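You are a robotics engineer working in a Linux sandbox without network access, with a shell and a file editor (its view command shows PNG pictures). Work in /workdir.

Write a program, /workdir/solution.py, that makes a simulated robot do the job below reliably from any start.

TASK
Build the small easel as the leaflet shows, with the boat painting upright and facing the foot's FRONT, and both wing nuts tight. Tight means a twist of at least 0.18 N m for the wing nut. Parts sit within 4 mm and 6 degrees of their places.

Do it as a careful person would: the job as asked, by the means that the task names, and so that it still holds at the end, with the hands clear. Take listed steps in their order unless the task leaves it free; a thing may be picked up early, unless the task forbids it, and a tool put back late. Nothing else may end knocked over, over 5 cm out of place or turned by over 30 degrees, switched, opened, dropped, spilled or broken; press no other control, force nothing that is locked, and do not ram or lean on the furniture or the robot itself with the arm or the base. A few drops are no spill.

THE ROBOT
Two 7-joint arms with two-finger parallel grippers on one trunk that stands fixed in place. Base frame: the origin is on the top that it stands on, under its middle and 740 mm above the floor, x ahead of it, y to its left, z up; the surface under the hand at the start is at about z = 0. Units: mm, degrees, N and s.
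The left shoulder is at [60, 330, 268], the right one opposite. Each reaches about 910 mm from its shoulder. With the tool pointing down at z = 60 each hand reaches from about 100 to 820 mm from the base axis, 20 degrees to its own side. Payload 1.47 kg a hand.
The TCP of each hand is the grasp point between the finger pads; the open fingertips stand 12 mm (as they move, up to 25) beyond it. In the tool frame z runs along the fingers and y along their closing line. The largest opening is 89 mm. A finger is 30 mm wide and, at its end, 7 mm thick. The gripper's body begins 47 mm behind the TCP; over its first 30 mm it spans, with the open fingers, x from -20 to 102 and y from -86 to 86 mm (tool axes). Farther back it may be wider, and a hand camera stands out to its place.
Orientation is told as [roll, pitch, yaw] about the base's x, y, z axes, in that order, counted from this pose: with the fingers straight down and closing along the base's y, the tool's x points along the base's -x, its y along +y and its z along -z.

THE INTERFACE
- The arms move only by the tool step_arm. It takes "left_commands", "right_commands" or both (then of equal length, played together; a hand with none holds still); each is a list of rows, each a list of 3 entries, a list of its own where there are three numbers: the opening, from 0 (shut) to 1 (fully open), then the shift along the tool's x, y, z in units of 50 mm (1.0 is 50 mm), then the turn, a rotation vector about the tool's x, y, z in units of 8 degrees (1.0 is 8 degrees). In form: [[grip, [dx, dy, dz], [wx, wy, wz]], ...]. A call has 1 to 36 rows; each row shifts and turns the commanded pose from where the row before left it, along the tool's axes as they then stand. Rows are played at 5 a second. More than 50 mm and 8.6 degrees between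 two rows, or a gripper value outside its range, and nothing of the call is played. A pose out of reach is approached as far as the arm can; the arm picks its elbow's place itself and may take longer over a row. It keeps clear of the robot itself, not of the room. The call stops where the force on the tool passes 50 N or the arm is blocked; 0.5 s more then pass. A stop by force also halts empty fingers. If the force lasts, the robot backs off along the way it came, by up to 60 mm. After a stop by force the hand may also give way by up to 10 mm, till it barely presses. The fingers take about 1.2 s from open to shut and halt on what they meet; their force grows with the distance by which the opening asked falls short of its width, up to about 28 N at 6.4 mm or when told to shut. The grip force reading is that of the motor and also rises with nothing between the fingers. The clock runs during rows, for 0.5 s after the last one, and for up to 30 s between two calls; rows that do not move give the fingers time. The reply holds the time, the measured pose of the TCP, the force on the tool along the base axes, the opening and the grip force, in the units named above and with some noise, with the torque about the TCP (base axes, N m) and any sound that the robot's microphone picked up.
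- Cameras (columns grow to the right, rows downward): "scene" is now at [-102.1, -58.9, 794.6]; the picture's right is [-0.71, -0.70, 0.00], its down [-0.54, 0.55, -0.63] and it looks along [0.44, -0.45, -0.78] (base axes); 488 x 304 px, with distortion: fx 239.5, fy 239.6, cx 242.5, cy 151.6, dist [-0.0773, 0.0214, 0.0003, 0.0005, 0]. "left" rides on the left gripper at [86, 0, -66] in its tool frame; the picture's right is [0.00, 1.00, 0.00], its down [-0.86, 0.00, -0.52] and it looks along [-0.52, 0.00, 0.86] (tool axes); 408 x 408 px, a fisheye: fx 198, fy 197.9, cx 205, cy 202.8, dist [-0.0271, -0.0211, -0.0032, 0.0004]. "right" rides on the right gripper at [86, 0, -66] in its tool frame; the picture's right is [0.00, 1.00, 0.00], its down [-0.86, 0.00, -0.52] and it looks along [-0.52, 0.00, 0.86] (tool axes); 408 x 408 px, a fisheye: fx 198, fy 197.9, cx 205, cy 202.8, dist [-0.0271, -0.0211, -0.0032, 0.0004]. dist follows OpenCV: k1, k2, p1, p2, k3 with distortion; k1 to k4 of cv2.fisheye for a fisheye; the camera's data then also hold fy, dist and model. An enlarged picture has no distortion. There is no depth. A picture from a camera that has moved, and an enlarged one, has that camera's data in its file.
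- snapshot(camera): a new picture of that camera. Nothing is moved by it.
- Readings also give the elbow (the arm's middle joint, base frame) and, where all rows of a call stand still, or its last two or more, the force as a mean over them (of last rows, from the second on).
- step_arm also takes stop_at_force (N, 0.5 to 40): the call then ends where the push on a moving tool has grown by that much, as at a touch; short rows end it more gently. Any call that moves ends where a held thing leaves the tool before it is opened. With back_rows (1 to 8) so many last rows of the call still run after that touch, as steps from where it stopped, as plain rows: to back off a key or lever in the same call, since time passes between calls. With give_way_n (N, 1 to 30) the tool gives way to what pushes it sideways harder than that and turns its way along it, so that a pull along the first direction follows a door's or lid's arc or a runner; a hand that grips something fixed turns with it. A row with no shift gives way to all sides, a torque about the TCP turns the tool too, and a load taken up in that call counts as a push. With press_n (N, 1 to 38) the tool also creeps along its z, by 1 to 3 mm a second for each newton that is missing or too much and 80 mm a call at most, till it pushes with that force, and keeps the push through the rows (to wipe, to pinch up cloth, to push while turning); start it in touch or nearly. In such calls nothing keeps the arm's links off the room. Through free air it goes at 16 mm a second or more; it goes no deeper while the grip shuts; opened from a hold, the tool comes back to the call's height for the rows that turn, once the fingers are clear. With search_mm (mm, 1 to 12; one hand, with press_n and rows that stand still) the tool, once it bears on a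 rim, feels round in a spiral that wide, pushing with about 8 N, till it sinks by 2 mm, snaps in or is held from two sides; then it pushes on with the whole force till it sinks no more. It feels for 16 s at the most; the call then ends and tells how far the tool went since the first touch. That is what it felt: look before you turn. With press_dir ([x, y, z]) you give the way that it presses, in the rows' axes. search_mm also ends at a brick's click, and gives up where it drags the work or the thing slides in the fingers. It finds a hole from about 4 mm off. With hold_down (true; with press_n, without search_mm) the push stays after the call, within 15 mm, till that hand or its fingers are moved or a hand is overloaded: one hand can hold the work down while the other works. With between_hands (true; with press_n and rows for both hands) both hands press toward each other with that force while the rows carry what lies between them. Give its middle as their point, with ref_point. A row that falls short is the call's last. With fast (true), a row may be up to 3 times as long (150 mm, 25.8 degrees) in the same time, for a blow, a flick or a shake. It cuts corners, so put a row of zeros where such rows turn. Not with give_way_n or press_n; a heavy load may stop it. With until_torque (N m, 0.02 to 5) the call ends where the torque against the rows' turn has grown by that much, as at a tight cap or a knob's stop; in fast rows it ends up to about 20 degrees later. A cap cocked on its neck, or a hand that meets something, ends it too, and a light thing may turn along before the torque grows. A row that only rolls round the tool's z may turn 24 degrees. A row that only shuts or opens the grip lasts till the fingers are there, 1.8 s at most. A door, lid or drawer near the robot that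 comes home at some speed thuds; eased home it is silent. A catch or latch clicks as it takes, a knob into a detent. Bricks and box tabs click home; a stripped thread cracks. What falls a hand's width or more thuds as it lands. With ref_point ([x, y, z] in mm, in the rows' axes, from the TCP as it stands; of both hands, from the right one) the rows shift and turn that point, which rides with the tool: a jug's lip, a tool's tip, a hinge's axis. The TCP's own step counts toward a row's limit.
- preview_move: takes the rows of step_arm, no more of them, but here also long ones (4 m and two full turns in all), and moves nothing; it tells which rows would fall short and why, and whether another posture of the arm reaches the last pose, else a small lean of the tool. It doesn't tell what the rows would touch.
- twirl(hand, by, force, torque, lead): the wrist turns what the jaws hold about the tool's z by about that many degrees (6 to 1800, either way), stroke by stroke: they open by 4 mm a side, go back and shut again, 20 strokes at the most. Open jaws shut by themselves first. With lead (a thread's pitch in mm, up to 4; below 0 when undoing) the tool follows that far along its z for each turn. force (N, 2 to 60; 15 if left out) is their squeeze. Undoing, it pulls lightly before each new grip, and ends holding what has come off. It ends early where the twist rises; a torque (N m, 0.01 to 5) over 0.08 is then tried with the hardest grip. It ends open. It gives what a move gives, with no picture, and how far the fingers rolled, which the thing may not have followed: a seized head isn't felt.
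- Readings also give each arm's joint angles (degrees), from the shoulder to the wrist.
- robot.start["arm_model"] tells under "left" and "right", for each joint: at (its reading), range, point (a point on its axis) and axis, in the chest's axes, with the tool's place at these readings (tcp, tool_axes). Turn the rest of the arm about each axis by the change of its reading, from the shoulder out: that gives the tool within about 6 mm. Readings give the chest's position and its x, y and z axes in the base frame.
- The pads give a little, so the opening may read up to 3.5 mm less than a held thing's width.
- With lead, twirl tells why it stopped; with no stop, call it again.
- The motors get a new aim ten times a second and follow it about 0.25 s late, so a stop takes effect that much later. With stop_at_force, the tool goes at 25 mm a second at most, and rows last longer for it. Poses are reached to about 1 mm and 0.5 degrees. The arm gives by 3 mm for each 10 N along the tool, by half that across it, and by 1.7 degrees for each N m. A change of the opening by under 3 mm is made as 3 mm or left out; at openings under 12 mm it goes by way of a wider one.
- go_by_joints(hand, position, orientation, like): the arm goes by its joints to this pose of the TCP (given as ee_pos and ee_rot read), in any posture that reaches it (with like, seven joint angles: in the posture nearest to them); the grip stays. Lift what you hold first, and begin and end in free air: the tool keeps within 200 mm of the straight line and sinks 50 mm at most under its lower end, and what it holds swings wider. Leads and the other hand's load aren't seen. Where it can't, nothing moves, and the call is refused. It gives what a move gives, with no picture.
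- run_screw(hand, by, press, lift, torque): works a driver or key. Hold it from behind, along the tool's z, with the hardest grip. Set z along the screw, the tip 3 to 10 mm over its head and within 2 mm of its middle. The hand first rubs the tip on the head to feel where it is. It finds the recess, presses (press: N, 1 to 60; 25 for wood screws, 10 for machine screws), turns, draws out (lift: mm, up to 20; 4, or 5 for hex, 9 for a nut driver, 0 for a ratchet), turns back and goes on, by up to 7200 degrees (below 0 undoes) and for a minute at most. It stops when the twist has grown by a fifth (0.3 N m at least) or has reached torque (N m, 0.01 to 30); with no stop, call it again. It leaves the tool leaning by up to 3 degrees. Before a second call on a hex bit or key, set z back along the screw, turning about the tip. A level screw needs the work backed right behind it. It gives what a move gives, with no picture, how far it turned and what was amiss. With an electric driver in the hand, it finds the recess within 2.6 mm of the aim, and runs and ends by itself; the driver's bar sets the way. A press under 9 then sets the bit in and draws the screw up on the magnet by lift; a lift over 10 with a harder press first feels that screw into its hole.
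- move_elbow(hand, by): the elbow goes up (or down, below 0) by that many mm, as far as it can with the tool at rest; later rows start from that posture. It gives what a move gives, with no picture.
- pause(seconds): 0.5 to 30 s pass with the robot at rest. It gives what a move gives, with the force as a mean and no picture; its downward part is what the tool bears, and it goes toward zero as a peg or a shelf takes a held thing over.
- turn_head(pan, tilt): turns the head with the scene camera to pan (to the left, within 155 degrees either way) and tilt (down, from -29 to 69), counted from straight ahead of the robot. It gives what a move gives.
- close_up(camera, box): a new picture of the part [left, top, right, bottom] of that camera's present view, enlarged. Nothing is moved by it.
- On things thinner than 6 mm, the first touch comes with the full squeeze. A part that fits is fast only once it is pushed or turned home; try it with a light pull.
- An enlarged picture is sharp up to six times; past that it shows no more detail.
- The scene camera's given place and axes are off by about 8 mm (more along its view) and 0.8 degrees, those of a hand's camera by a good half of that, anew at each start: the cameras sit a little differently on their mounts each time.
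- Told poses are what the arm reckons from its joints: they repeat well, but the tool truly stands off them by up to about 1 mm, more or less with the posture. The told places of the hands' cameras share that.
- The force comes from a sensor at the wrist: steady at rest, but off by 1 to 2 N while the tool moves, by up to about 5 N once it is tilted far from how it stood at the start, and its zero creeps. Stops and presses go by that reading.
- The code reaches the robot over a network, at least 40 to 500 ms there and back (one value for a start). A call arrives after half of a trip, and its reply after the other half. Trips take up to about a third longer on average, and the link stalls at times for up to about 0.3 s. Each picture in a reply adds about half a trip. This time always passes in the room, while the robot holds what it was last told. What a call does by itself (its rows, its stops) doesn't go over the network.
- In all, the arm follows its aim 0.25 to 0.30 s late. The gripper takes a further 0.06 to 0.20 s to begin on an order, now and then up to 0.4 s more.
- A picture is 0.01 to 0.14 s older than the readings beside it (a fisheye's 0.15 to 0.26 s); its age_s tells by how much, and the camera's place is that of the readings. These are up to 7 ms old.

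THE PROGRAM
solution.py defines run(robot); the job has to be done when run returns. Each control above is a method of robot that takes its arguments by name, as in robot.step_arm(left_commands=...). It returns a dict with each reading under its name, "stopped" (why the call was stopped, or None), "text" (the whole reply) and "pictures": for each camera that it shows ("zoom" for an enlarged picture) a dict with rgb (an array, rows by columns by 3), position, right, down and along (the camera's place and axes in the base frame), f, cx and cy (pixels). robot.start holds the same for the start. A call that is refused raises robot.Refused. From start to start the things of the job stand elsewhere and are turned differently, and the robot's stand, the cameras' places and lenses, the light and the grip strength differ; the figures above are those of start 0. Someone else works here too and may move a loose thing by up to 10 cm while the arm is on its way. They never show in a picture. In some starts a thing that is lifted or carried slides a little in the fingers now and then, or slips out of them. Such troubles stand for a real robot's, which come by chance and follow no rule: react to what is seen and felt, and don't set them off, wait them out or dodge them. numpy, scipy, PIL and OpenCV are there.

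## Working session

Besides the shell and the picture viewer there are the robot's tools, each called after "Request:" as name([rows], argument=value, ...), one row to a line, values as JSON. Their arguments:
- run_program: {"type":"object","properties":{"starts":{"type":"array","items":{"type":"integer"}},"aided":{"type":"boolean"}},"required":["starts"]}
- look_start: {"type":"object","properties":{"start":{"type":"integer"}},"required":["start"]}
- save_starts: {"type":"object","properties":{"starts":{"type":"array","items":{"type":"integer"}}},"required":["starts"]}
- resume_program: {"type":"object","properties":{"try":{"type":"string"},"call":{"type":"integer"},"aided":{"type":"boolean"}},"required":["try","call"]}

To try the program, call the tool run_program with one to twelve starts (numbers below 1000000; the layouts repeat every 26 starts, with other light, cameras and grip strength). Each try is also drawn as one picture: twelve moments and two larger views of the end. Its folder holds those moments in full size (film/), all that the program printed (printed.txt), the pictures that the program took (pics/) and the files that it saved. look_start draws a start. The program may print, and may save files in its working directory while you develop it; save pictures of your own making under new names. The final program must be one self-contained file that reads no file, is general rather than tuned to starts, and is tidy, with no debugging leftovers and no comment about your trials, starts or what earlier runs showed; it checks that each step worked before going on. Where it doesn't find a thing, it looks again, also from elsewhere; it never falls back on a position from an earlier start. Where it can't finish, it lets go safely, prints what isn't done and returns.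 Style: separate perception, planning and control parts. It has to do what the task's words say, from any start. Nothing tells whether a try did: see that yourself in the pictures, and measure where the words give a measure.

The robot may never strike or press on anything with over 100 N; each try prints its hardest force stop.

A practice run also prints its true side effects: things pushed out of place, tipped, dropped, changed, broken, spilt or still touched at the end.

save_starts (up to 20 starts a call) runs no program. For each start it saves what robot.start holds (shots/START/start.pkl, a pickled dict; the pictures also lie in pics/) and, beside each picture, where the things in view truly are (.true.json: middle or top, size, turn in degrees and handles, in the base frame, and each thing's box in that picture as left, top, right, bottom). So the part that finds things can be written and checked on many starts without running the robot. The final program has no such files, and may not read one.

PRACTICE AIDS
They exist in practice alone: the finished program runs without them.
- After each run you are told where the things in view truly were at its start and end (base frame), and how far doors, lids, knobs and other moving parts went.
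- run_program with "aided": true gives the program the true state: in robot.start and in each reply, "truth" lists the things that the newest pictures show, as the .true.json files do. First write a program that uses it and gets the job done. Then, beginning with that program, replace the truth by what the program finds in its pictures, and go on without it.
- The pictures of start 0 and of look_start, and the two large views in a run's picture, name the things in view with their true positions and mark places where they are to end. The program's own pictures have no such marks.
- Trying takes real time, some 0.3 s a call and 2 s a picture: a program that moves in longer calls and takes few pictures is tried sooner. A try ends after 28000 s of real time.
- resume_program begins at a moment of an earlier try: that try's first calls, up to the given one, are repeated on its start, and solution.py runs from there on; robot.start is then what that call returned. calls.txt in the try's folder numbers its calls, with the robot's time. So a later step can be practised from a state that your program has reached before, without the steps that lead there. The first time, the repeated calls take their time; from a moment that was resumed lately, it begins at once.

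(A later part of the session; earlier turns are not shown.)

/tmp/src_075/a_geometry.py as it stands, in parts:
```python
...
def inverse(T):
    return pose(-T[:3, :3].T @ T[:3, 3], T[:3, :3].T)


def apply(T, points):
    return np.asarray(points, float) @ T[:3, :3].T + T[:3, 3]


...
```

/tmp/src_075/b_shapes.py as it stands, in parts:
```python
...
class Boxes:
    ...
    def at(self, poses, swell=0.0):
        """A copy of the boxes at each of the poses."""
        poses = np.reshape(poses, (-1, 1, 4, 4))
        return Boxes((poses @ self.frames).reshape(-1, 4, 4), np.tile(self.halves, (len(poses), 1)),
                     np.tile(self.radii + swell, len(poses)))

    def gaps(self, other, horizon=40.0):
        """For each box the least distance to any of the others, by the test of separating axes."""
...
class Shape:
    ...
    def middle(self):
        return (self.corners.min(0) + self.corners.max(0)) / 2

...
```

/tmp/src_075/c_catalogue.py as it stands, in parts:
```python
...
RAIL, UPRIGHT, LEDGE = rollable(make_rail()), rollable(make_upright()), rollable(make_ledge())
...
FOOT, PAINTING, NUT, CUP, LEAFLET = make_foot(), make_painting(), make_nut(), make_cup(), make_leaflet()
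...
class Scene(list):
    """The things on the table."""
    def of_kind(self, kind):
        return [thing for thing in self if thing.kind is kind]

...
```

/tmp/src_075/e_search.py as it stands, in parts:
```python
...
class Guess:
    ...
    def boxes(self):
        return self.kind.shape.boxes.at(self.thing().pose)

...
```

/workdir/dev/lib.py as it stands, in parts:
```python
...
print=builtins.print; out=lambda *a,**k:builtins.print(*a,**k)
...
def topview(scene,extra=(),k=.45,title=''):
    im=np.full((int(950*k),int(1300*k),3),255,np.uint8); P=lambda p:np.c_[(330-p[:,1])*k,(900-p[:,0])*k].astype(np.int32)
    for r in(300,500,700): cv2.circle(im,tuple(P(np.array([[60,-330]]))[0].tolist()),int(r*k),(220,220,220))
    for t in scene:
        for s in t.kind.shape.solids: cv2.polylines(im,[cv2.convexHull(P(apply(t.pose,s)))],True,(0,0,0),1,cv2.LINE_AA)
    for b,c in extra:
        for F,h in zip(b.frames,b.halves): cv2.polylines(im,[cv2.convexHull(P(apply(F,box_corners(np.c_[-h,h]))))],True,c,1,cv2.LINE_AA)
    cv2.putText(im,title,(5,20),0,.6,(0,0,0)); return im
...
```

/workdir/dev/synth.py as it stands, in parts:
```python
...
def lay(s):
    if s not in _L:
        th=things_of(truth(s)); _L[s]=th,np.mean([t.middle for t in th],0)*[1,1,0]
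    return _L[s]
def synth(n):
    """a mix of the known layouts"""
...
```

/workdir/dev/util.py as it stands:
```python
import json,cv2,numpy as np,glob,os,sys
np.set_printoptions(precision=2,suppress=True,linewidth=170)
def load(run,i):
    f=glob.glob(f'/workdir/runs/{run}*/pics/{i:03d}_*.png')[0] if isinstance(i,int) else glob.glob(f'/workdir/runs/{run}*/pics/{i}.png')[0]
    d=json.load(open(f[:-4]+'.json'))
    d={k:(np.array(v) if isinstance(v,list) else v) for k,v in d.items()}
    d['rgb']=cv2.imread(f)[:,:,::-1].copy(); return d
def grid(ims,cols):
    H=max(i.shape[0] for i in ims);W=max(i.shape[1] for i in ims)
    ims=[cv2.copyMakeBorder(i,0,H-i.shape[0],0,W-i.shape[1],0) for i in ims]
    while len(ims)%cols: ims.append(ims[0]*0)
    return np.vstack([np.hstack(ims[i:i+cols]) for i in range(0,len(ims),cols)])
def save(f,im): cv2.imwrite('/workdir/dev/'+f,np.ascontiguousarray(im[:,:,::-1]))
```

```bash
cd /workdir/dev; cat src/c_catalogue.py; cat synth.py tplan.py t.py
```

```text
# ======================================================================================
# The catalogue. A part's frame is that of the built easel: x right, y back, z up.
# ======================================================================================

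CAMERA = pose((86, 0, -66), np.c_[Y, unit([-0.8565, 0, -0.5162]), unit([-0.5162, 0, 0.8565])])
WIDEST = 88.8


def fingertip_depth(opening):
    """How far the fingertips stand beyond the TCP; they swing on links 55 mm long."""
    return np.sqrt(55 ** 2 - (opening / 2 - 8.9) ** 2) - 30


@functools.lru_cache(maxsize=None)
def hand_shape(opening):
    tip, pad = fingertip_depth(opening), opening / 2
    hand = Shape()
    for side in (1, -1):
        hand.add_solid(box_corners(box(-16, 16, side * pad, side * (pad + 7), tip - 48, tip)))
        hand.add_solid(box_corners(box(-16, 16, side * pad, side * (pad + 13), tip - 48, tip - 12)))
        hand.add_solid(box_corners(box(-16, 16, side * (pad + 4), side * (pad + 19), tip - 54, tip - 36)))
        hand.add_solid(box_corners(box(-8, 8, side * (pad + 10), side * (56 + 0.35 * opening), -85, tip - 45)))
    return hand.add_solid(box_corners(box(-26, 26, -54, 54, -80, -44)))


@functools.lru_cache(maxsize=None)
def hand_boxes(opening):
    """The room that the fingers, the gripper's body, its camera and the wrist take."""
    body = [box(-35, 35, -54, 54, -180, -80), box(-62, -35, -18, 18, -120, -78),
            box(70, 106, -14, 14, -100, -58), box(30, 80, -4.5, 4.5, -126, -80)]
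    return hand_shape(opening).boxes + Boxes.of(body) + Boxes.of([box(-10, 10, -10, 10, -270, -200)], radius=34)


@dataclass
class Grasp:
    """The tool's pose in the part's frame, the part's width between the pads, and how poor a hold it is."""

    tool: np.ndarray
    width: float
    cost: float
    closes: bool = True


def pinches(points, across, width, leans, depths, cost=0.0, asides=(0,)):
    """Grasps that close along `across` on each point, the better ones first in each list.

    The tool points down, but for its lean about the closing line, which raises the camera.
    The fingertips end a depth beyond the point, and their middle lies aside of it.
    """
    grasps = []
    for (a, point), (b, lean), (c, depth), (d, aside), side in itertools.product(
            *map(enumerate, (points, leans, depths, asides)), (1, -1)):
        closing = side * unit(across)
        down = -Z if abs(closing[2]) < 0.5 else Y
        tool = pose(point, np.c_[np.cross(closing, down), closing, down]) @ turn(Y, lean)
        grasps.append(Grasp(tool @ shift(x=aside, z=depth - fingertip_depth(width)), width, cost + a + b + c + d))
    return grasps


def by_a_corner(x, y, z, width, lean, corner, cost):
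    """Grasps that close along x and lean toward y or -y.

    The fingertips' lower corner (1) or upper corner (-1) lies at the point.
    """
    return [grasp for side, sense in itertools.product((1, -1), (1, -1))
            for grasp in pinches([(x, side * y, z)], X, width, [sense * lean], [0], cost, [16 * sense * corner])
            if grasp.tool[1, 2] * side > 0]


def along_x(offsets, y, z):
    return [(x, y, z) for x in offsets]


@dataclass(eq=False)
class Kind:
    """A kind of thing."""

    name: str
    shape: Shape
    rests: list = field(default_factory=lambda: [np.eye(4)])    # turns in which it can lie, the usual one first
    twins: list = field(default_factory=lambda: [np.eye(4)])    # turns that leave it the same
    places: list = field(default_factory=list)                  # its poses in the foot's frame
    grasps: list = field(default_factory=list)                  # for building it in
    carries: list = field(default_factory=list)                 # further grasps, for moving it on the table
    pulls: list = field(default_factory=list)                   # grasps and hooks for pulling it over the table
    rolled: list = field(default_factory=list)                  # grasps across a long part that lies the wrong way up
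    ends: list = field(default_factory=list)                    # grasps on its ends, for the hand that rolls it over
    flips: list = field(default_factory=list)                   # turns that leave all but its ribs the same
    travel: float = 0.0                                         # how far above its place it is free of the easel
    stand_off: float = 0.0                                      # how far in front of that it waits
    play: tuple = (0.6, 0.6)                                    # how widely to feel for its place, along tool x and y

    @property
    def least_support(self):
        """How much of its outline must show; more of a thing of wood than of a pale or shiny one."""
        return 0.7 if self in WOODEN else 0.55

    def waiting(self, target):
        """The pose in which it waits before it is lowered to the target."""
        return shift(z=self.travel + 22) @ target @ shift(y=-self.stand_off)

    def resting(self, x, y, yaw, rest=0):
        """The pose in which it lies on the table with its middle over (x, y)."""
        turned = turn(Z, yaw) @ self.rests[rest] @ pose(-self.shape.middle)
        return shift(x, y, -self.lowest(turned)) @ turned

    def likeness(self, rest):
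        """In how many turns about the vertical it is the same, in this rest."""
        up = self.rests[rest][2, :3]
        return sum(np.allclose(up @ twin[:3, :3], up) for twin in self.twins)

    def next_rest(self, T):
        """For a small part that is righted step by step, the rest that comes after this pose."""
        nearer = [rest for rest, turned in enumerate(self.rests) if turned[2, 2] > T[2, 2] + 0.3]
        return min(nearer, key=lambda rest: round(self.rests[rest][2, 2], 1), default=0)

    def either_way(self, T):
        """This pose, and those that would look all but the same."""
        return [T] + [T @ flip for flip in self.flips]

    def lowest(self, T):
        return apply(T, self.shape.corners)[:, 2].min()

    def level(self, T):
        """The pose in which it lies flat, if this one is all but that; else this one."""
        up = max(((rest @ twin)[2, :3] for rest in self.rests for twin in self.twins), key=lambda axis: axis @ T[2, :3])
        middle, axis = pose(apply(T, self.shape.middle)), np.cross(T[:3, :3] @ up, Z)
        flat = middle @ turn(unit(axis), np.degrees(np.arcsin(min(np.linalg.norm(axis), 1)))) @ inverse(middle) @ T
        return flat if np.abs(apply(flat - T, self.shape.corners)).max() < 3 else T


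HALF_TURN = [np.eye(4), turn(Z, 180)]
ON_FACE, ON_BACK, UPSIDE_DOWN = turn(X, 90), turn(X, -90), turn(X, 180)
SPAN, UPRIGHT_Y = 70, -5
IN_HOLDER = 8               # how high the painting stands in its holder
PITCH, THREAD = 1.0, 5.0    # how far a wing nut sinks in a turn, and in all
LEANS = (0, 15, -15, 30, -30)


def rollable(kind):
    """Give a long part, which lies along x in all its rests, the grasps for rolling it over."""
    size = np.ptp(kind.shape.corners, axis=0)
    for rest in range(1, len(kind.rests)):
        lying = kind.resting(0, 0, 0, rest)
        width = np.ptp(apply(lying, kind.shape.corners)[:, 1])
        across = pinches(along_x((0, 25, -25), 0, 0), Y, width, LEANS, (-2.5, -7, -11))
        across += pinches(along_x(np.array([0.35, -0.35]) * size.max(), 0, 0), Y, width, (30, -30), (-4, -9, -14), 9)
        kind.rolled += [replace(grasp, tool=twin @ inverse(lying) @ grasp.tool)
                        for grasp in across for twin in kind.twins]
    for inward in np.outer((1, -1), np.eye(3)[size.argmax()]):
        tips = pose(kind.shape.middle - inward * (size.max() / 2 - 40), np.c_[np.cross(Y, inward), Y, inward])
        kind.ends.append(Grasp(tips @ shift(z=-fingertip_depth(size[1])), size[1], 0))
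    return kind


def make_foot():
    shape = Shape().add_blocks(
        both_sides(box(54, 86, -85, 85, 0, 28), box(54, 86, -45, -21, 28, 44)) + [box(-54, 54, -70.5, -45, 7, 28)],
        both_sides(box(61.8, 78.2, -12.2, 2.2, 6, 28), box(54, 86, 46.5, 63.5, 15.5, 28)))
    shape.add_print(np.array([[-30, -67, 28], [30, -67, 28], [30, -49, 28], [-30, -49, 28]]), Z)
    by_an_end = [grasp for x, lean in itertools.product((-SPAN, SPAN), (5, 20, 35))
                 for grasp in by_a_corner(x, -73.5, 4 + 32 * np.sin(np.radians(lean)), 32, lean, -1, lean / 20)]
    return Kind('foot', shape, pulls=by_an_end)


def make_rail():
    shape = Shape().add_blocks([box(-86, 86, -8, 8, 12, 26), box(-53.5, 53.5, -8, 8, 0, 12)])
    return Kind('back rail', shape, [np.eye(4), ON_FACE, UPSIDE_DOWN], HALF_TURN, [shift(0, 55, 3.5)],
                pinches(along_x((0, 20, -20), 0, 14), Y, 16, LEANS, (10, 5, 0)),
                pinches(along_x((45, -45, 70, -70), 0, 18), Y, 16, LEANS, (8,), 4), travel=28, play=(0.3, 0.45))


def make_upright():
    shape = Shape().add_blocks([box(-14, 14, -7, 7, 22, 38)])
    shape.add_hull(np.vstack([box_corners(box(-8, 8, -7, 7, 1.5, 22)), box_corners(box(-6.6, 6.6, -5.6, 5.6, 0, 1))]))
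    shape.add_hull(np.vstack([box_corners(box(-10, 10, -7, 7, 38, 210.5)), box_corners(box(-7, 7, -4, 4, 211, 214))]))
    shape.drop_edges(lambda x, y, z: np.isin(z, (22, 38)) & (np.abs(x) < 10) & (np.abs(y) < 7))
    shape.warm = False
    shape.add_cylinder(3, 214, 237, rims=(1,)).add_circle(2.05, 238, 1)

    def by_the_shaft(leans):
        points = [(0, 0, z) for z in (100, 120, 80, 140, 160)]
        depths = (5 - 16 * np.abs(np.cos(np.radians(leans)))) / np.abs(np.sin(np.radians(leans)))
        return [grasp for cost, (lean, depth) in enumerate(zip(leans, depths))
                for grasp in pinches(points, X, 20, [lean], [depth], cost)]

    rests = [turn(Y, 90) @ turn(Z, -90), turn(Y, 90)]
    return Kind('upright', shape, rests, HALF_TURN, [shift(x, UPRIGHT_Y, 6) for x in (-SPAN, SPAN)],
                by_the_shaft((-55, -45, -65, -75, -90)), by_the_shaft((-90, 90, 110, -110, 70)), travel=22)


def make_ledge():
    shape = Shape().add_blocks([box(-135, 135, -27, 27, 0, 12)], both_sides(box(59.3, 80.7, 5.3, 20.7, 0, 12)))
    lip = box(-85, 85, -19.5, -13.5, 12, 18), box(-85, 85, -17, -16, 19, 21)
    shape.add_hull(np.vstack([box_corners(part) for part in lip]))
    for x in (-113, 113):
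        shape.add_circle(15.5, 12, 1, -1, x, -3).add_circle(15.5, 0, -1, -1, x, -3)

    def across(offsets, leans):
        return [grasp for x, lean in itertools.product(offsets, leans)
                for grasp in pinches(along_x((x, -x), 0, 6), Y, 54, [lean], [4 - abs(lean) / 3.6],
                                     x / 40 + abs(lean) / 15)]

    hooks = [replace(grasp, closes=False) for x, lean in itertools.product((0, 25, -25, 50, -50), (30, 42, 54))
             for grasp in by_a_corner(x, 32 + 9 * np.tan(np.radians(lean)), 3, 66, lean, 1, lean / 20 + abs(x) / 25)]
    astride = pinches([(0, 0, 6)], Y, 54, (0,), (4.5,), asides=(17,))
    return Kind('ledge', shape, [shift(), UPSIDE_DOWN, ON_FACE, ON_BACK], places=[shift(0, -18, 44)],
                grasps=astride + pinches([(0, -16.5, 12.6)], Y, 6, (0,), (0,), 9),
                carries=across((0, 25), LEANS), pulls=hooks + across((60, 110), LEANS),
                flips=[shift(z=12) @ turn(Y, 180)], travel=200)


def make_painting():
    shape = Shape(warm=False).add_blocks([box(-80, 80, -8, 8, 0, 120)])
    grasps = pinches(along_x((0, 15, -15, 30, -30), 0, 110), Y, 16, (0, -10, 10, -20, 20, -30, 30), (12, 6))
    return Kind('painting', shape, [np.eye(4), ON_BACK, ON_FACE], places=[shift(0, -21.5, 56)], grasps=grasps,
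                travel=12, stand_off=28, play=(0.2, 0.9))


def make_clamp():
    shape = Shape().add_blocks([box(-95, 95, -23, 23, 8, 22), box(-40, 40, -21, -17, 0, 8), box(-40, 40, 2, 6, 0, 8)],
                               both_sides(box(59.3, 80.7, 1.3, 16.7, 8, 22)))
    return Kind('canvas clamp', shape, [shift(), UPSIDE_DOWN, ON_FACE, ON_BACK], places=[shift(0, -14, 168)],
                grasps=pinches(along_x((0, 15, -15), 0, 15), Y, 46, LEANS, (10, 5)),
                carries=pinches(along_x((45, -45, 75, -75), 0, 15), Y, 46, LEANS, (7,), 4),
                flips=[shift(z=30) @ turn(Y, 180)], travel=76)


def make_head_rail():
    shape = Shape().add_blocks([box(-92, 92, -12, 12, 0, 12)])
    for x in (-SPAN, SPAN):
        shape.add_circle(4, 12, 1, -1, x).add_circle(4, 0, -1, -1, x)
    return Kind('head rail', shape, [np.eye(4), ON_FACE], HALF_TURN, [shift(0, UPRIGHT_Y, 221)],
                pinches(along_x((0, 20, -20), 0, 6), Y, 24, LEANS, (4.5, 0, -4)),
                pinches(along_x((45, -45, 75, -75), 0, 6), Y, 24, LEANS, (4.5, 0), 4), travel=24)


def make_nut():
    shape = Shape(1.2).add_cylinder(8.5, 0, 10).add_circle(3.1, 10, 1, -1).add_circle(3.1, 0, -1, -1)
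    wing = [(6.5, 10.2), (8, 3), (12, 3.1), (18.9, 13.3), (18.3, 21), (12.2, 21)]
    for side in (1, -1):
        shape.add_hull([(side * x, y, z) for x, z in wing for y in (-2, 2)])
    rests = [np.eye(4), ON_FACE, ON_FACE @ turn(Z, 20.5), ON_FACE @ turn(Z, -20.5), turn(X, 120.6), UPSIDE_DOWN]
    nut = Kind('wing nut', shape, rests, HALF_TURN, [shift(x, UPRIGHT_Y, 238.5) for x in (-SPAN, SPAN)],
               pinches([(0, 0, 11.7)], Y, 4, (0,), (0,)), travel=6)
    for lying in (nut.resting(0, 0, 0, rest) for rest in range(1, len(rests))):
        asides = (0,) if lying[2, 2] > -0.4 else (10, -10)
        by_the_tips = pinches([(0, apply(lying, 17 * Z)[1], 1)], X, 37.3, (0,), (0,), asides=asides)
        nut.carries += [replace(grasp, tool=twin @ inverse(lying) @ grasp.tool)
                        for grasp in by_the_tips for twin in HALF_TURN]
    return nut


def make_cup():
    shape = Shape(warm=False).add_cylinder(18.5, 14, 32).add_circle(16, 32, 1, -1)
    shape.add_cylinder(15, 1.3, 14, rims=()).add_cylinder(13.8, 0, 1.3, rims=(-1,))
    rounds = [turn(Z, angle) for angle in range(0, 360, 20)]

    def all_round(z, leans, depths):
        return sum((pinches([(0, 0, z)], apply(T, Y), 37, leans, depths) for T in rounds[:9]), [])

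    return Kind('dipper cup', shape, [shift(), ON_FACE, UPSIDE_DOWN], rounds, [shift(x, -21, 42) for x in (-113, 113)],
                all_round(24, (-30, -40, -20, 30, 40, 55), (2, -2)),
                all_round(24, (0,), (10,)) + all_round(17.5, (135, -135), (2,)), travel=14)


def holder_shape(loaded):
    cheeks = [box(-60, 60, 9.5, 20, 7, 29), box(-60, 60, -20, -9.5, 7, 29)]
    shape = Shape().add_blocks([box(-60, 60, -30, 30, 0, 7)] + cheeks)
    shape.warm = False
    return shape.add_blocks([box(-80, 80, -8, 8, IN_HOLDER, IN_HOLDER + 120)]) if loaded else shape


BOARD = shift(0, -96.5, 2) @ turn(X, -30)
LEAFLET_LINES = {286: [(-197, -11)], 250: [], 213: [(-195, -115), (-93, -12), (33, 67), (128, 176)], 178: [],
                 125: [(-169, -133), (-69, -31), (33, 67), (133, 167)], 93: [], 36: [(-171, -132), (-52, 0), (70, 180)]}


def make_leaflet():
    shape = Shape(warm=False).add_solid(box_corners(box(-210, 210, 0, 110, 0, 160)), BOARD)
    shape.add_solid(box_corners(box(-210, 210, 0, 45, 160, 305)), BOARD)
    return Kind('leaflet', shape.add_solid(box_corners(box(-210, 210, 0, 97, 0, 100))))


RAIL, UPRIGHT, LEDGE = rollable(make_rail()), rollable(make_upright()), rollable(make_ledge())
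CLAMP, HEAD_RAIL = rollable(make_clamp()), rollable(make_head_rail())
FOOT, PAINTING, NUT, CUP, LEAFLET = make_foot(), make_painting(), make_nut(), make_cup(), make_leaflet()
HOLDER, LOADED_HOLDER = Kind('holder', holder_shape(False), twins=HALF_TURN), holder_shape(True)
LEAFLET_STEPS = [RAIL, UPRIGHT, UPRIGHT, LEDGE, PAINTING, CLAMP, HEAD_RAIL, NUT, NUT, CUP, CUP]
INVENTORY = [LEAFLET, FOOT, HOLDER] + LEAFLET_STEPS
WOODEN = (FOOT, LEDGE, CLAMP, UPRIGHT, HEAD_RAIL, RAIL)
ROUGH = 10.0    # the doubt, in mm, about a thing that has only been glimpsed


@dataclass(eq=False)
class Thing:
    """A thing as last seen; `doubt` is how many mm its pose may be off, `place` where it was built in."""

    kind: Kind
    pose: np.ndarray
    doubt: float = 1.0
    place: np.ndarray = None

    @property
    def middle(self):
        return apply(self.pose, self.kind.shape.middle)

    @property
    def corners(self):
        return apply(self.pose, self.kind.shape.corners)


class Scene(list):
    """The things on the table."""

    def of_kind(self, kind):
        return [thing for thing in self if thing.kind is kind]

    def loose(self, kind):
        return [thing for thing in self.of_kind(kind) if thing.place is None]

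    def built(self, kind):
        return [thing for thing in self.of_kind(kind) if thing.place is not None]

    @property
    def foot(self):
        return self.of_kind(FOOT)[0]

    def free_places(self, kind):
        return [place for place in kind.places if not any(thing.place is place for thing in self)]

    def steps_left(self):
        return [kind for kind in dict.fromkeys(LEAFLET_STEPS) for _ in self.free_places(kind)]

    def missing(self):
        return [kind for kind in dict.fromkeys(INVENTORY) if len(self.of_kind(kind)) < INVENTORY.count(kind)]

    def with_riders(self, thing):
        """The thing and whatever moves along with it."""
        return [other for other in self if other is thing or (thing.kind is FOOT and other.place is not None)]

    def move(self, thing, T):
        motion = T @ inverse(thing.pose)
        for other in self.with_riders(thing):
            other.pose = motion @ other.pose

    def copy(self):
        return Scene(replace(thing) for thing in self)

    def around(self, *things):
        """The (shape, pose) pairs of all but these things."""
        return [(other.kind.shape, other.pose) for other in self if other not in things]
from lib import *
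_L={}
def lay(s):
    if s not in _L:
        th=things_of(truth(s)); _L[s]=th,np.mean([t.middle for t in th],0)*[1,1,0]
    return _L[s]
def synth(n):
    """a mix of the known layouts"""
    r=np.random.default_rng(n); base=r.integers(1,26); off=lay(base)[1]+np.r_[r.normal(0,8,2),0]
    while True:
        scene=Scene(); ok=True
        for kind in [LEAFLET,FOOT,UPRIGHT,UPRIGHT,LEDGE,HOLDER,CLAMP,HEAD_RAIL,RAIL,NUT,NUT,CUP,CUP]:
            for _ in range(60):
                th,o=lay(r.integers(1,26)); c=[t for t in th if t.kind is kind]; t=c[r.integers(len(c))]
                m=t.middle*[1,1,0]; yaw=r.uniform(0,360) if kind in(FOOT,NUT,CUP) and r.random()<.6 else r.normal(0,4)
                if kind in (LEDGE,CLAMP,HEAD_RAIL,RAIL) and r.random()<.4: yaw+=180
                M=pose(m-o+off+np.r_[r.normal(0,7,2),0])@turn(Z,yaw)@pose(-m)
                new=[Thing(kind,M@t.pose)]+[Thing(PAINTING,M@p.pose) for p in th if p.kind is PAINTING and kind is HOLDER]
                if any(np.linalg.norm(x.middle[:2]-[60,-330])>(825 if kind is LEDGE else 600 if kind is FOOT else 760) or np.linalg.norm(x.middle[:2]-[60,-330])<130 for x in new): continue
                if not scene or min(x.kind.shape.boxes.at(x.pose).gaps(sum((y.kind.shape.boxes.at(y.pose) for y in scene),Boxes.of([]))).min() for x in new)>16:
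                    scene+=new; break
            else: ok=False; break
        if ok: return scene
if __name__=='__main__':
    for s in range(26):
        th,o=lay(s); sc=Scene(th)
        g=[(t.kind.shape.boxes.at(t.pose).gaps(sum((y.kind.shape.boxes.at(y.pose) for y in sc if y is not t and {y.kind,t.kind}!={HOLDER,PAINTING}),Boxes.of([]))).min()) for t in sc]
        print(s,o.round(),'gap %.0f'%min(g),{t.kind.name[:5]:round(np.linalg.norm(t.middle[:2]-[60,-330])) for t in sorted(sc,key=lambda t:np.linalg.norm(t.middle[:2]-[60,-330])) if t.kind in(LEDGE,FOOT,UPRIGHT)})
    ims=[topview(synth(n),k=.25,title=str(n)) for n in range(100,118)]
    cv2.imwrite('lay.png',np.vstack([np.hstack(ims[i:i+6]) for i in range(0,18,6)]))
from lib import *
import sys
def one(s):
    t0=time.time()
    scene=Scene(things_of(truth(s))) if s<100 else __import__("synth").synth(s); ch=Chain(start(s%26),"right"); pl=planner(scene,s%26)
    for t in scene: t.doubt=5 if t.kind is LEAFLET else 1
    foot=scene.foot; foot.doubt=0.5
    out=f'{s:2d} '; q=np.array([20,0,0,90,0,90,20.])
    far=[[],[]]
    def do(tr):
        nonlocal q
        th=tr.thing
        r1=pl.way(q,tr.hover,hand_boxes(tr.opening),pl.obstacles())
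        if tr.entry is None:
            d=apart(th.pose,tr.target)[0]; scene.move(th,tr.target); q=ch.solve(raised(tr.target@tr.grasp.tool,55),tr.hover)[0][0]
            return (th.kind.name[:4] if tr.grasp.closes else 'rake')+f'{d:.0f}:{tr.cost:.1f}'+'!'*(r1 is None)
        bulk=hand_boxes(tr.grasp.width)+th.kind.shape.boxes.at(inverse(tr.grasp.tool))
        r2=pl.way(tr.hover,tr.entry,bulk,pl.obstacles([th]),True)
        for k,r in enumerate((pl.way(tr.hover,tr.entry,bulk,pl.obstacles([th])),r2)):
            if r:
                Q=[ch.solve(r[0],tr.hover)[0][0],*r[1]]; P=np.vstack([ch.forward(np.linspace(a,c,20))[0][:,:3,3] for a,c in zip(Q,Q[1:])]); far[k].append(round(pl.beyond(P).max()))
        th.pose=tr.target
        e=pl.escape(letting_go(th.kind,tr.grasp,tr.target),hand_boxes(tr.grasp.width+8),pl.obstacles())
        q=tr.entry if e is None else ch.solve(e,tr.entry)[0][0]
        return f'{th.kind.name[:4]}:{tr.grasp.cost:.0f}/{tr.cost:.1f}'+''.join('!' if r is None else '' for r in(r1,r2))
    def room():
        o=''
        for _ in range(7):
            tr=pl.preparation()
            if tr is None: break
            o+=' ['+do(tr)+']'
        return o
    out+=room()
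    for kind in LEAFLET_STEPS:
        tr=pl.next_fitting(kind)
        if tr is None or tr.cost>8: out+=room(); tr=pl.next_fitting(kind)
        if tr is None:
            out+=f' {kind.name[:4]}:FAIL'; th=scene.loose(kind)[0]; th.place=scene.free_places(kind)[0]; th.pose=foot.pose@th.place; continue
        out+=' '+do(tr); tr.thing.place=nearest_place(scene,kind,tr.target); tr.thing.doubt=.5
    return out+f' {time.time()-t0:.0f}s out {sorted(far[0])[-3:]} {sorted(far[1])[-3:]}'
if __name__=='__main__':
    import multiprocessing as mp
    with mp.Pool(2) as p:
        for o in p.imap_unordered(one,list(map(int,sys.argv[1:])) or range(26)): print(o,flush=True)
from lib import *
import synth,sys
n=int(sys.argv[1])
scene=synth.synth(n); pl=planner(scene,n%26)
for t in scene: t.doubt=5 if t.kind is LEAFLET else 1
foot=scene.foot
for kind in LEAFLET_STEPS[:3]:
    th=scene.loose(kind)[0]; th.place=scene.free_places(kind)[0]; th.pose=foot.pose@th.place
L=scene.loose(LEDGE)[0]
print('ledge',L.middle.round(),np.linalg.norm(L.middle[:2]-[60,-330]),'foot',foot.middle.round(),bearing(foot.pose[:3,0]))
o=pl.rehearse()
print({t.kind.name:round(v.cost,1) for t,v in o.items()})
ob=pl.obstacles([L])
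print('picks',[(round(g.cost,1),round(e,1)) for g,_,_,e in itertools.islice(pl.picks(L,LEDGE.grasps+LEDGE.carries,ob),6)])
print('pull picks',[(g.closes,round(g.cost,1),round(e,1)) for g,_,_,e in itertools.islice(pl.picks(L,LEDGE.pulls,ob),8)])
print('placings',[(g.cost,round(e,1)) for g in LEDGE.grasps for _,_,e in pl.placings(LEDGE,g,pl.targets(LEDGE),ob)])
P=list(pl.pulls(L,range(30,220,30),(0,.4,-.4))); print(len(P),'pulls')
cv2.imwrite('o.png',topview(scene,[(LEDGE.shape.boxes.at(p.target)[:1],(0,0,255)) for p in P[::3]],k=.7))
whypick(pl,L,LEDGE.pulls,14)
```

```bash
cd /workdir/dev; for n in 106 115 119; do python t.py $n 2>&1 | head -8; cp o.png o$n.png; done; python - <<'E'
import cv2,numpy as np
cv2.imwrite('o.png',np.hstack([cv2.resize(cv2.imread(f'o{n}.png'),None,fx=.75,fy=.75,interpolation=cv2.INTER_AREA) for n in (106,115,119)]))
E
cat tplan.syn2
```

```text
ledge [ 815. -573.   10.] 793.295680075593 foot [ 601. -297.   22.] 21.929345176516716
{'ledge': inf, 'painting': np.float64(1.8), 'canvas clamp': np.float64(3.8), 'head rail': np.float64(0.1), 'wing nut': inf, 'dipper cup': inf}
picks []
pull picks [(False, 2.1, np.float64(2.0)), (False, 2.7, np.float64(1.5)), (False, 3.1, np.float64(2.1)), (False, 3.1, np.float64(1.9)), (False, 3.7, np.float64(4.7)), (False, 4.1, np.float64(2.0)), (False, 4.7, np.float64(4.6))]
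placings [(0.0, np.float64(4.5)), (0.0, np.float64(0.9)), (9, np.float64(3.7)), (9, np.float64(0.1))]
0 pulls
  pick 1.5 [ 0. 41. 28.] lean 30 None [(4.4, 'table', 4), (40.0, 'back rail', 0)] [-18.  81.   0.  17.  -0. 103. 180.] False [-40.]
  pick 1.5 [ 0. 41. 28.] lean -30 None [(4.4, 'table', 0), (40.0, 'back rail', 0)] [-18.  81.   0.  17.  -0. 102.  -0.] False [-40.]
ledge [ 797. -674.   10.] 813.1194609669288 foot [ 591. -384.   22.] 19.22915124940988
{'ledge': inf, 'painting': np.float64(2.1), 'canvas clamp': np.float64(3.5), 'head rail': np.float64(0.2), 'wing nut': inf, 'dipper cup': inf}
picks []
pull picks [(False, 2.1, np.float64(4.4)), (False, 3.1, np.float64(2.9)), (False, 3.7, np.float64(1.2)), (False, 4.1, np.float64(0.5)), (False, 4.7, np.float64(1.4))]
placings [(0.0, np.float64(3.7)), (0.0, np.float64(0.9)), (9, np.float64(2.8)), (9, np.float64(0.1))]
32 pulls
  pick 1.5 [ 0. 41. 28.] lean 30 None [(4.4, 'table', 0), (40.0, 'back rail', 0)] [-26. 100.   0.  -8.  10.  60. -21.] False [-70.]
  pick 1.5 [ 0. 41. 28.] lean -30 None [(4.4, 'table', 0), (13.2, 'leaflet', 11)] [-25.  66.   0.  56.  18.  29. 150.] False [15.]
ledge [ 789. -674.   10.] 806.4236387603967 foot [ 580. -425.   22.] -167.3005259987574
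{'ledge': inf, 'painting': np.float64(3.4), 'canvas clamp': np.float64(0.1), 'head rail': np.float64(1.9), 'wing nut': inf, 'dipper cup': np.float64(3.0)}
picks []
pull picks [(False, 2.1, np.float64(0.8)), (False, 2.7, np.float64(0.8)), (False, 3.1, np.float64(0.2)), (False, 3.1, np.float64(3.3)), (False, 3.7, np.float64(1.0)), (False, 3.7, np.float64(1.3)), (False, 4.1, np.float64(0.4)), (False, 4.7, np.float64(1.4))]
placings [(0.0, np.float64(0.9)), (9, np.float64(0.1)), (9, np.float64(3.9))]
7 pulls
  pick 1.5 [ 0. 41. 28.] lean 30 None [(4.4, 'table', 0), (40.0, 'back rail', 0)] [-24. 101.   0. -11. -11.  63.  24.] False [-31.]
  pick 1.5 [ 0. 41. 28.] lean -30 None [(4.4, 'table', 0), (40.0, 'back rail', 0)] [ -24.   78.    0.   36.  -15.   39. -150.] False [28.]
121  [ledg:4/6.7] back:0/0.2 upri:0/0.4 upri:0/0.4 ledg:0/1.0 pain:1/2.0 canv:0/0.1 head:0/1.1 wing:0/0.5 wing:0/0.8 dipp:1/1.4 dipp:1/2.2 40s out [-63, -61, -47] [-63, -61, -47]
123  back:0/0.2 upri:0/0.4 upri:0/0.7 ledg:0/2.4 pain:1/1.6 canv:0/0.1 head:0/0.1 wing:0/0.3 wing:0/0.8 dipp:1/1.3 dipp:1/1.8 35s out [-27, -23, -8] [-27, -23, -8]
122  back:1/1.2 upri:1/3.3 upri:1/7.6 [ledg90:8.5] ledg:0/1.0 pain:1/1.4 canv:0/0.5 head:0/0.1 wing:0/0.4 wing:0/0.9 dipp:1/1.5 dipp:1/1.6 111s out [-57, -41, -26] [-57, -41, -26]
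```

View /workdir/dev/o.png

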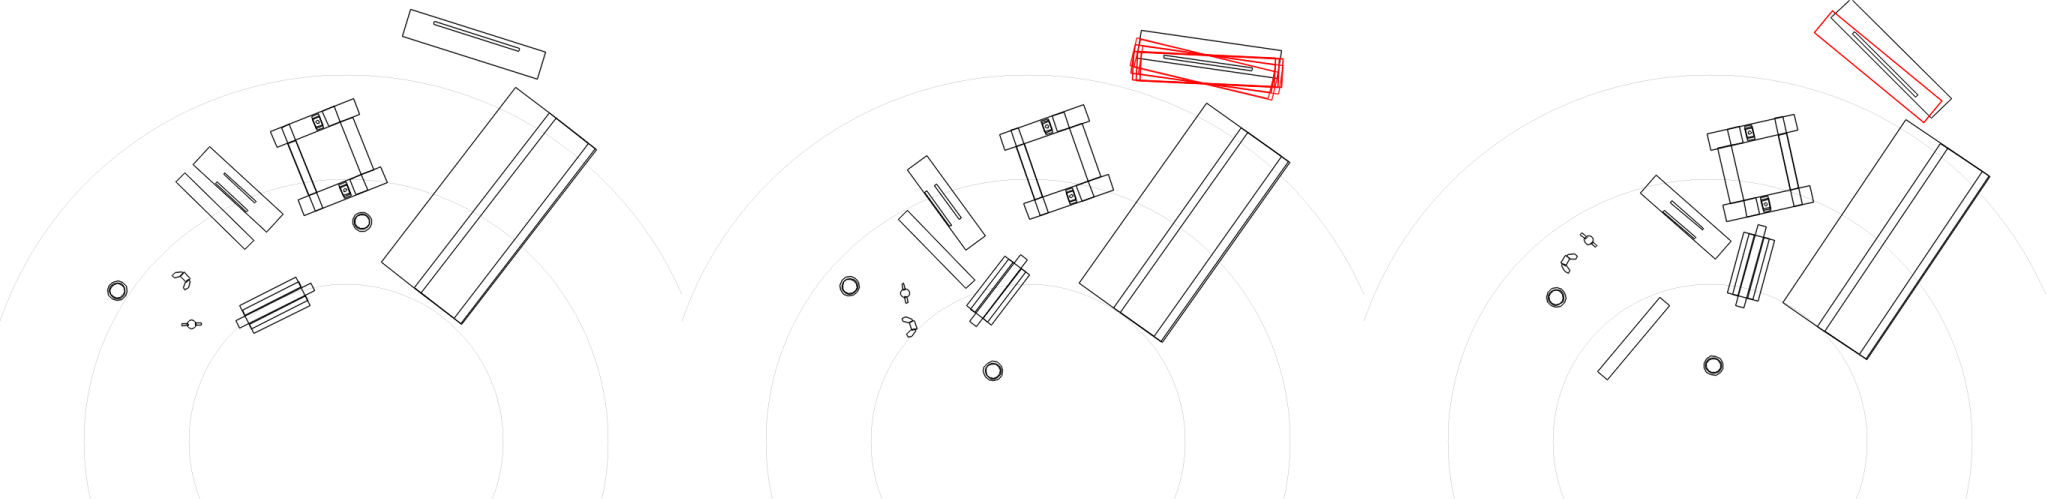

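```bash
cd /workdir/dev; python - <<'E'
from lib import *
import synth
ims=[]
for s in range(26):
    th,o=synth.lay(s); sc=Scene(th)
    L=sc.of_kind(LEDGE)[0]; F=sc.of_kind(LEAFLET)[0]
    d=np.linalg.norm(L.middle[:2]-[60,-330])
    g=L.kind.shape.boxes.at(L.pose).gaps(F.kind.shape.boxes.at(F.pose),200).min()
    print(s,round(d),round(g), apply(inverse(F.pose),L.middle).round())
    if d>690: ims.append(topview(sc,k=.4,title=str(s)))
while len(ims)%4: ims.append(ims[0]*0+255)
cv2.imwrite('o.png',np.vstack([np.hstack(ims[i:i+4]) for i in range(0,len(ims),4)]))
for n in (106,115,119):
    sc=synth.synth(n);L=sc.of_kind(LEDGE)[0]; F=sc.of_kind(LEAFLET)[0]
    print(n,round(L.kind.shape.boxes.at(L.pose).gaps(F.kind.shape.boxes.at(F.pose),200).min()),apply(inverse(F.pose),L.middle).round())
E
```

```text
0 577 126 [-105. -359.   10.]
1 692 79 [-189. -314.   10.]
2 624 46 [-151. -281.   10.]
3 805 83 [-245. -246.   10.]
4 784 114 [-304. -330.   10.]
5 798 65 [-257. -296.   10.]
6 789 40 [-243. -271.   10.]
7 698 77 [-191. -311.   10.]
8 804 82 [-329. -304.   10.]
9 746 98 [-245. -288.   10.]
10 769 83 [-229. -309.   10.]
11 777 53 [-307. -249.   10.]
12 744 108 [-197. -339.   10.]
13 734 94 [-218. -308.   10.]
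14 734 70 [-214. -303.   10.]
15 785 83 [-308. -292.   10.]
16 818 63 [-282. -277.   10.]
17 718 54 [-296. -238.   11.]
18 779 81 [-275. -256.   10.]
19 705 76 [-211. -311.   10.]
20 787 147 [-318. -310.   10.]
21 772 33 [-175. -267.   10.]
22 807 61 [-286. -278.   10.]
23 772 137 [-260. -370.   10.]
24 761 160 [-169. -394.   10.]
25 706 71 [-241. -300.   10.]
106 26 [-226. -210.   10.]
115 66 [-289. -147.   10.]
119 29 [-292. -185.   10.]
```

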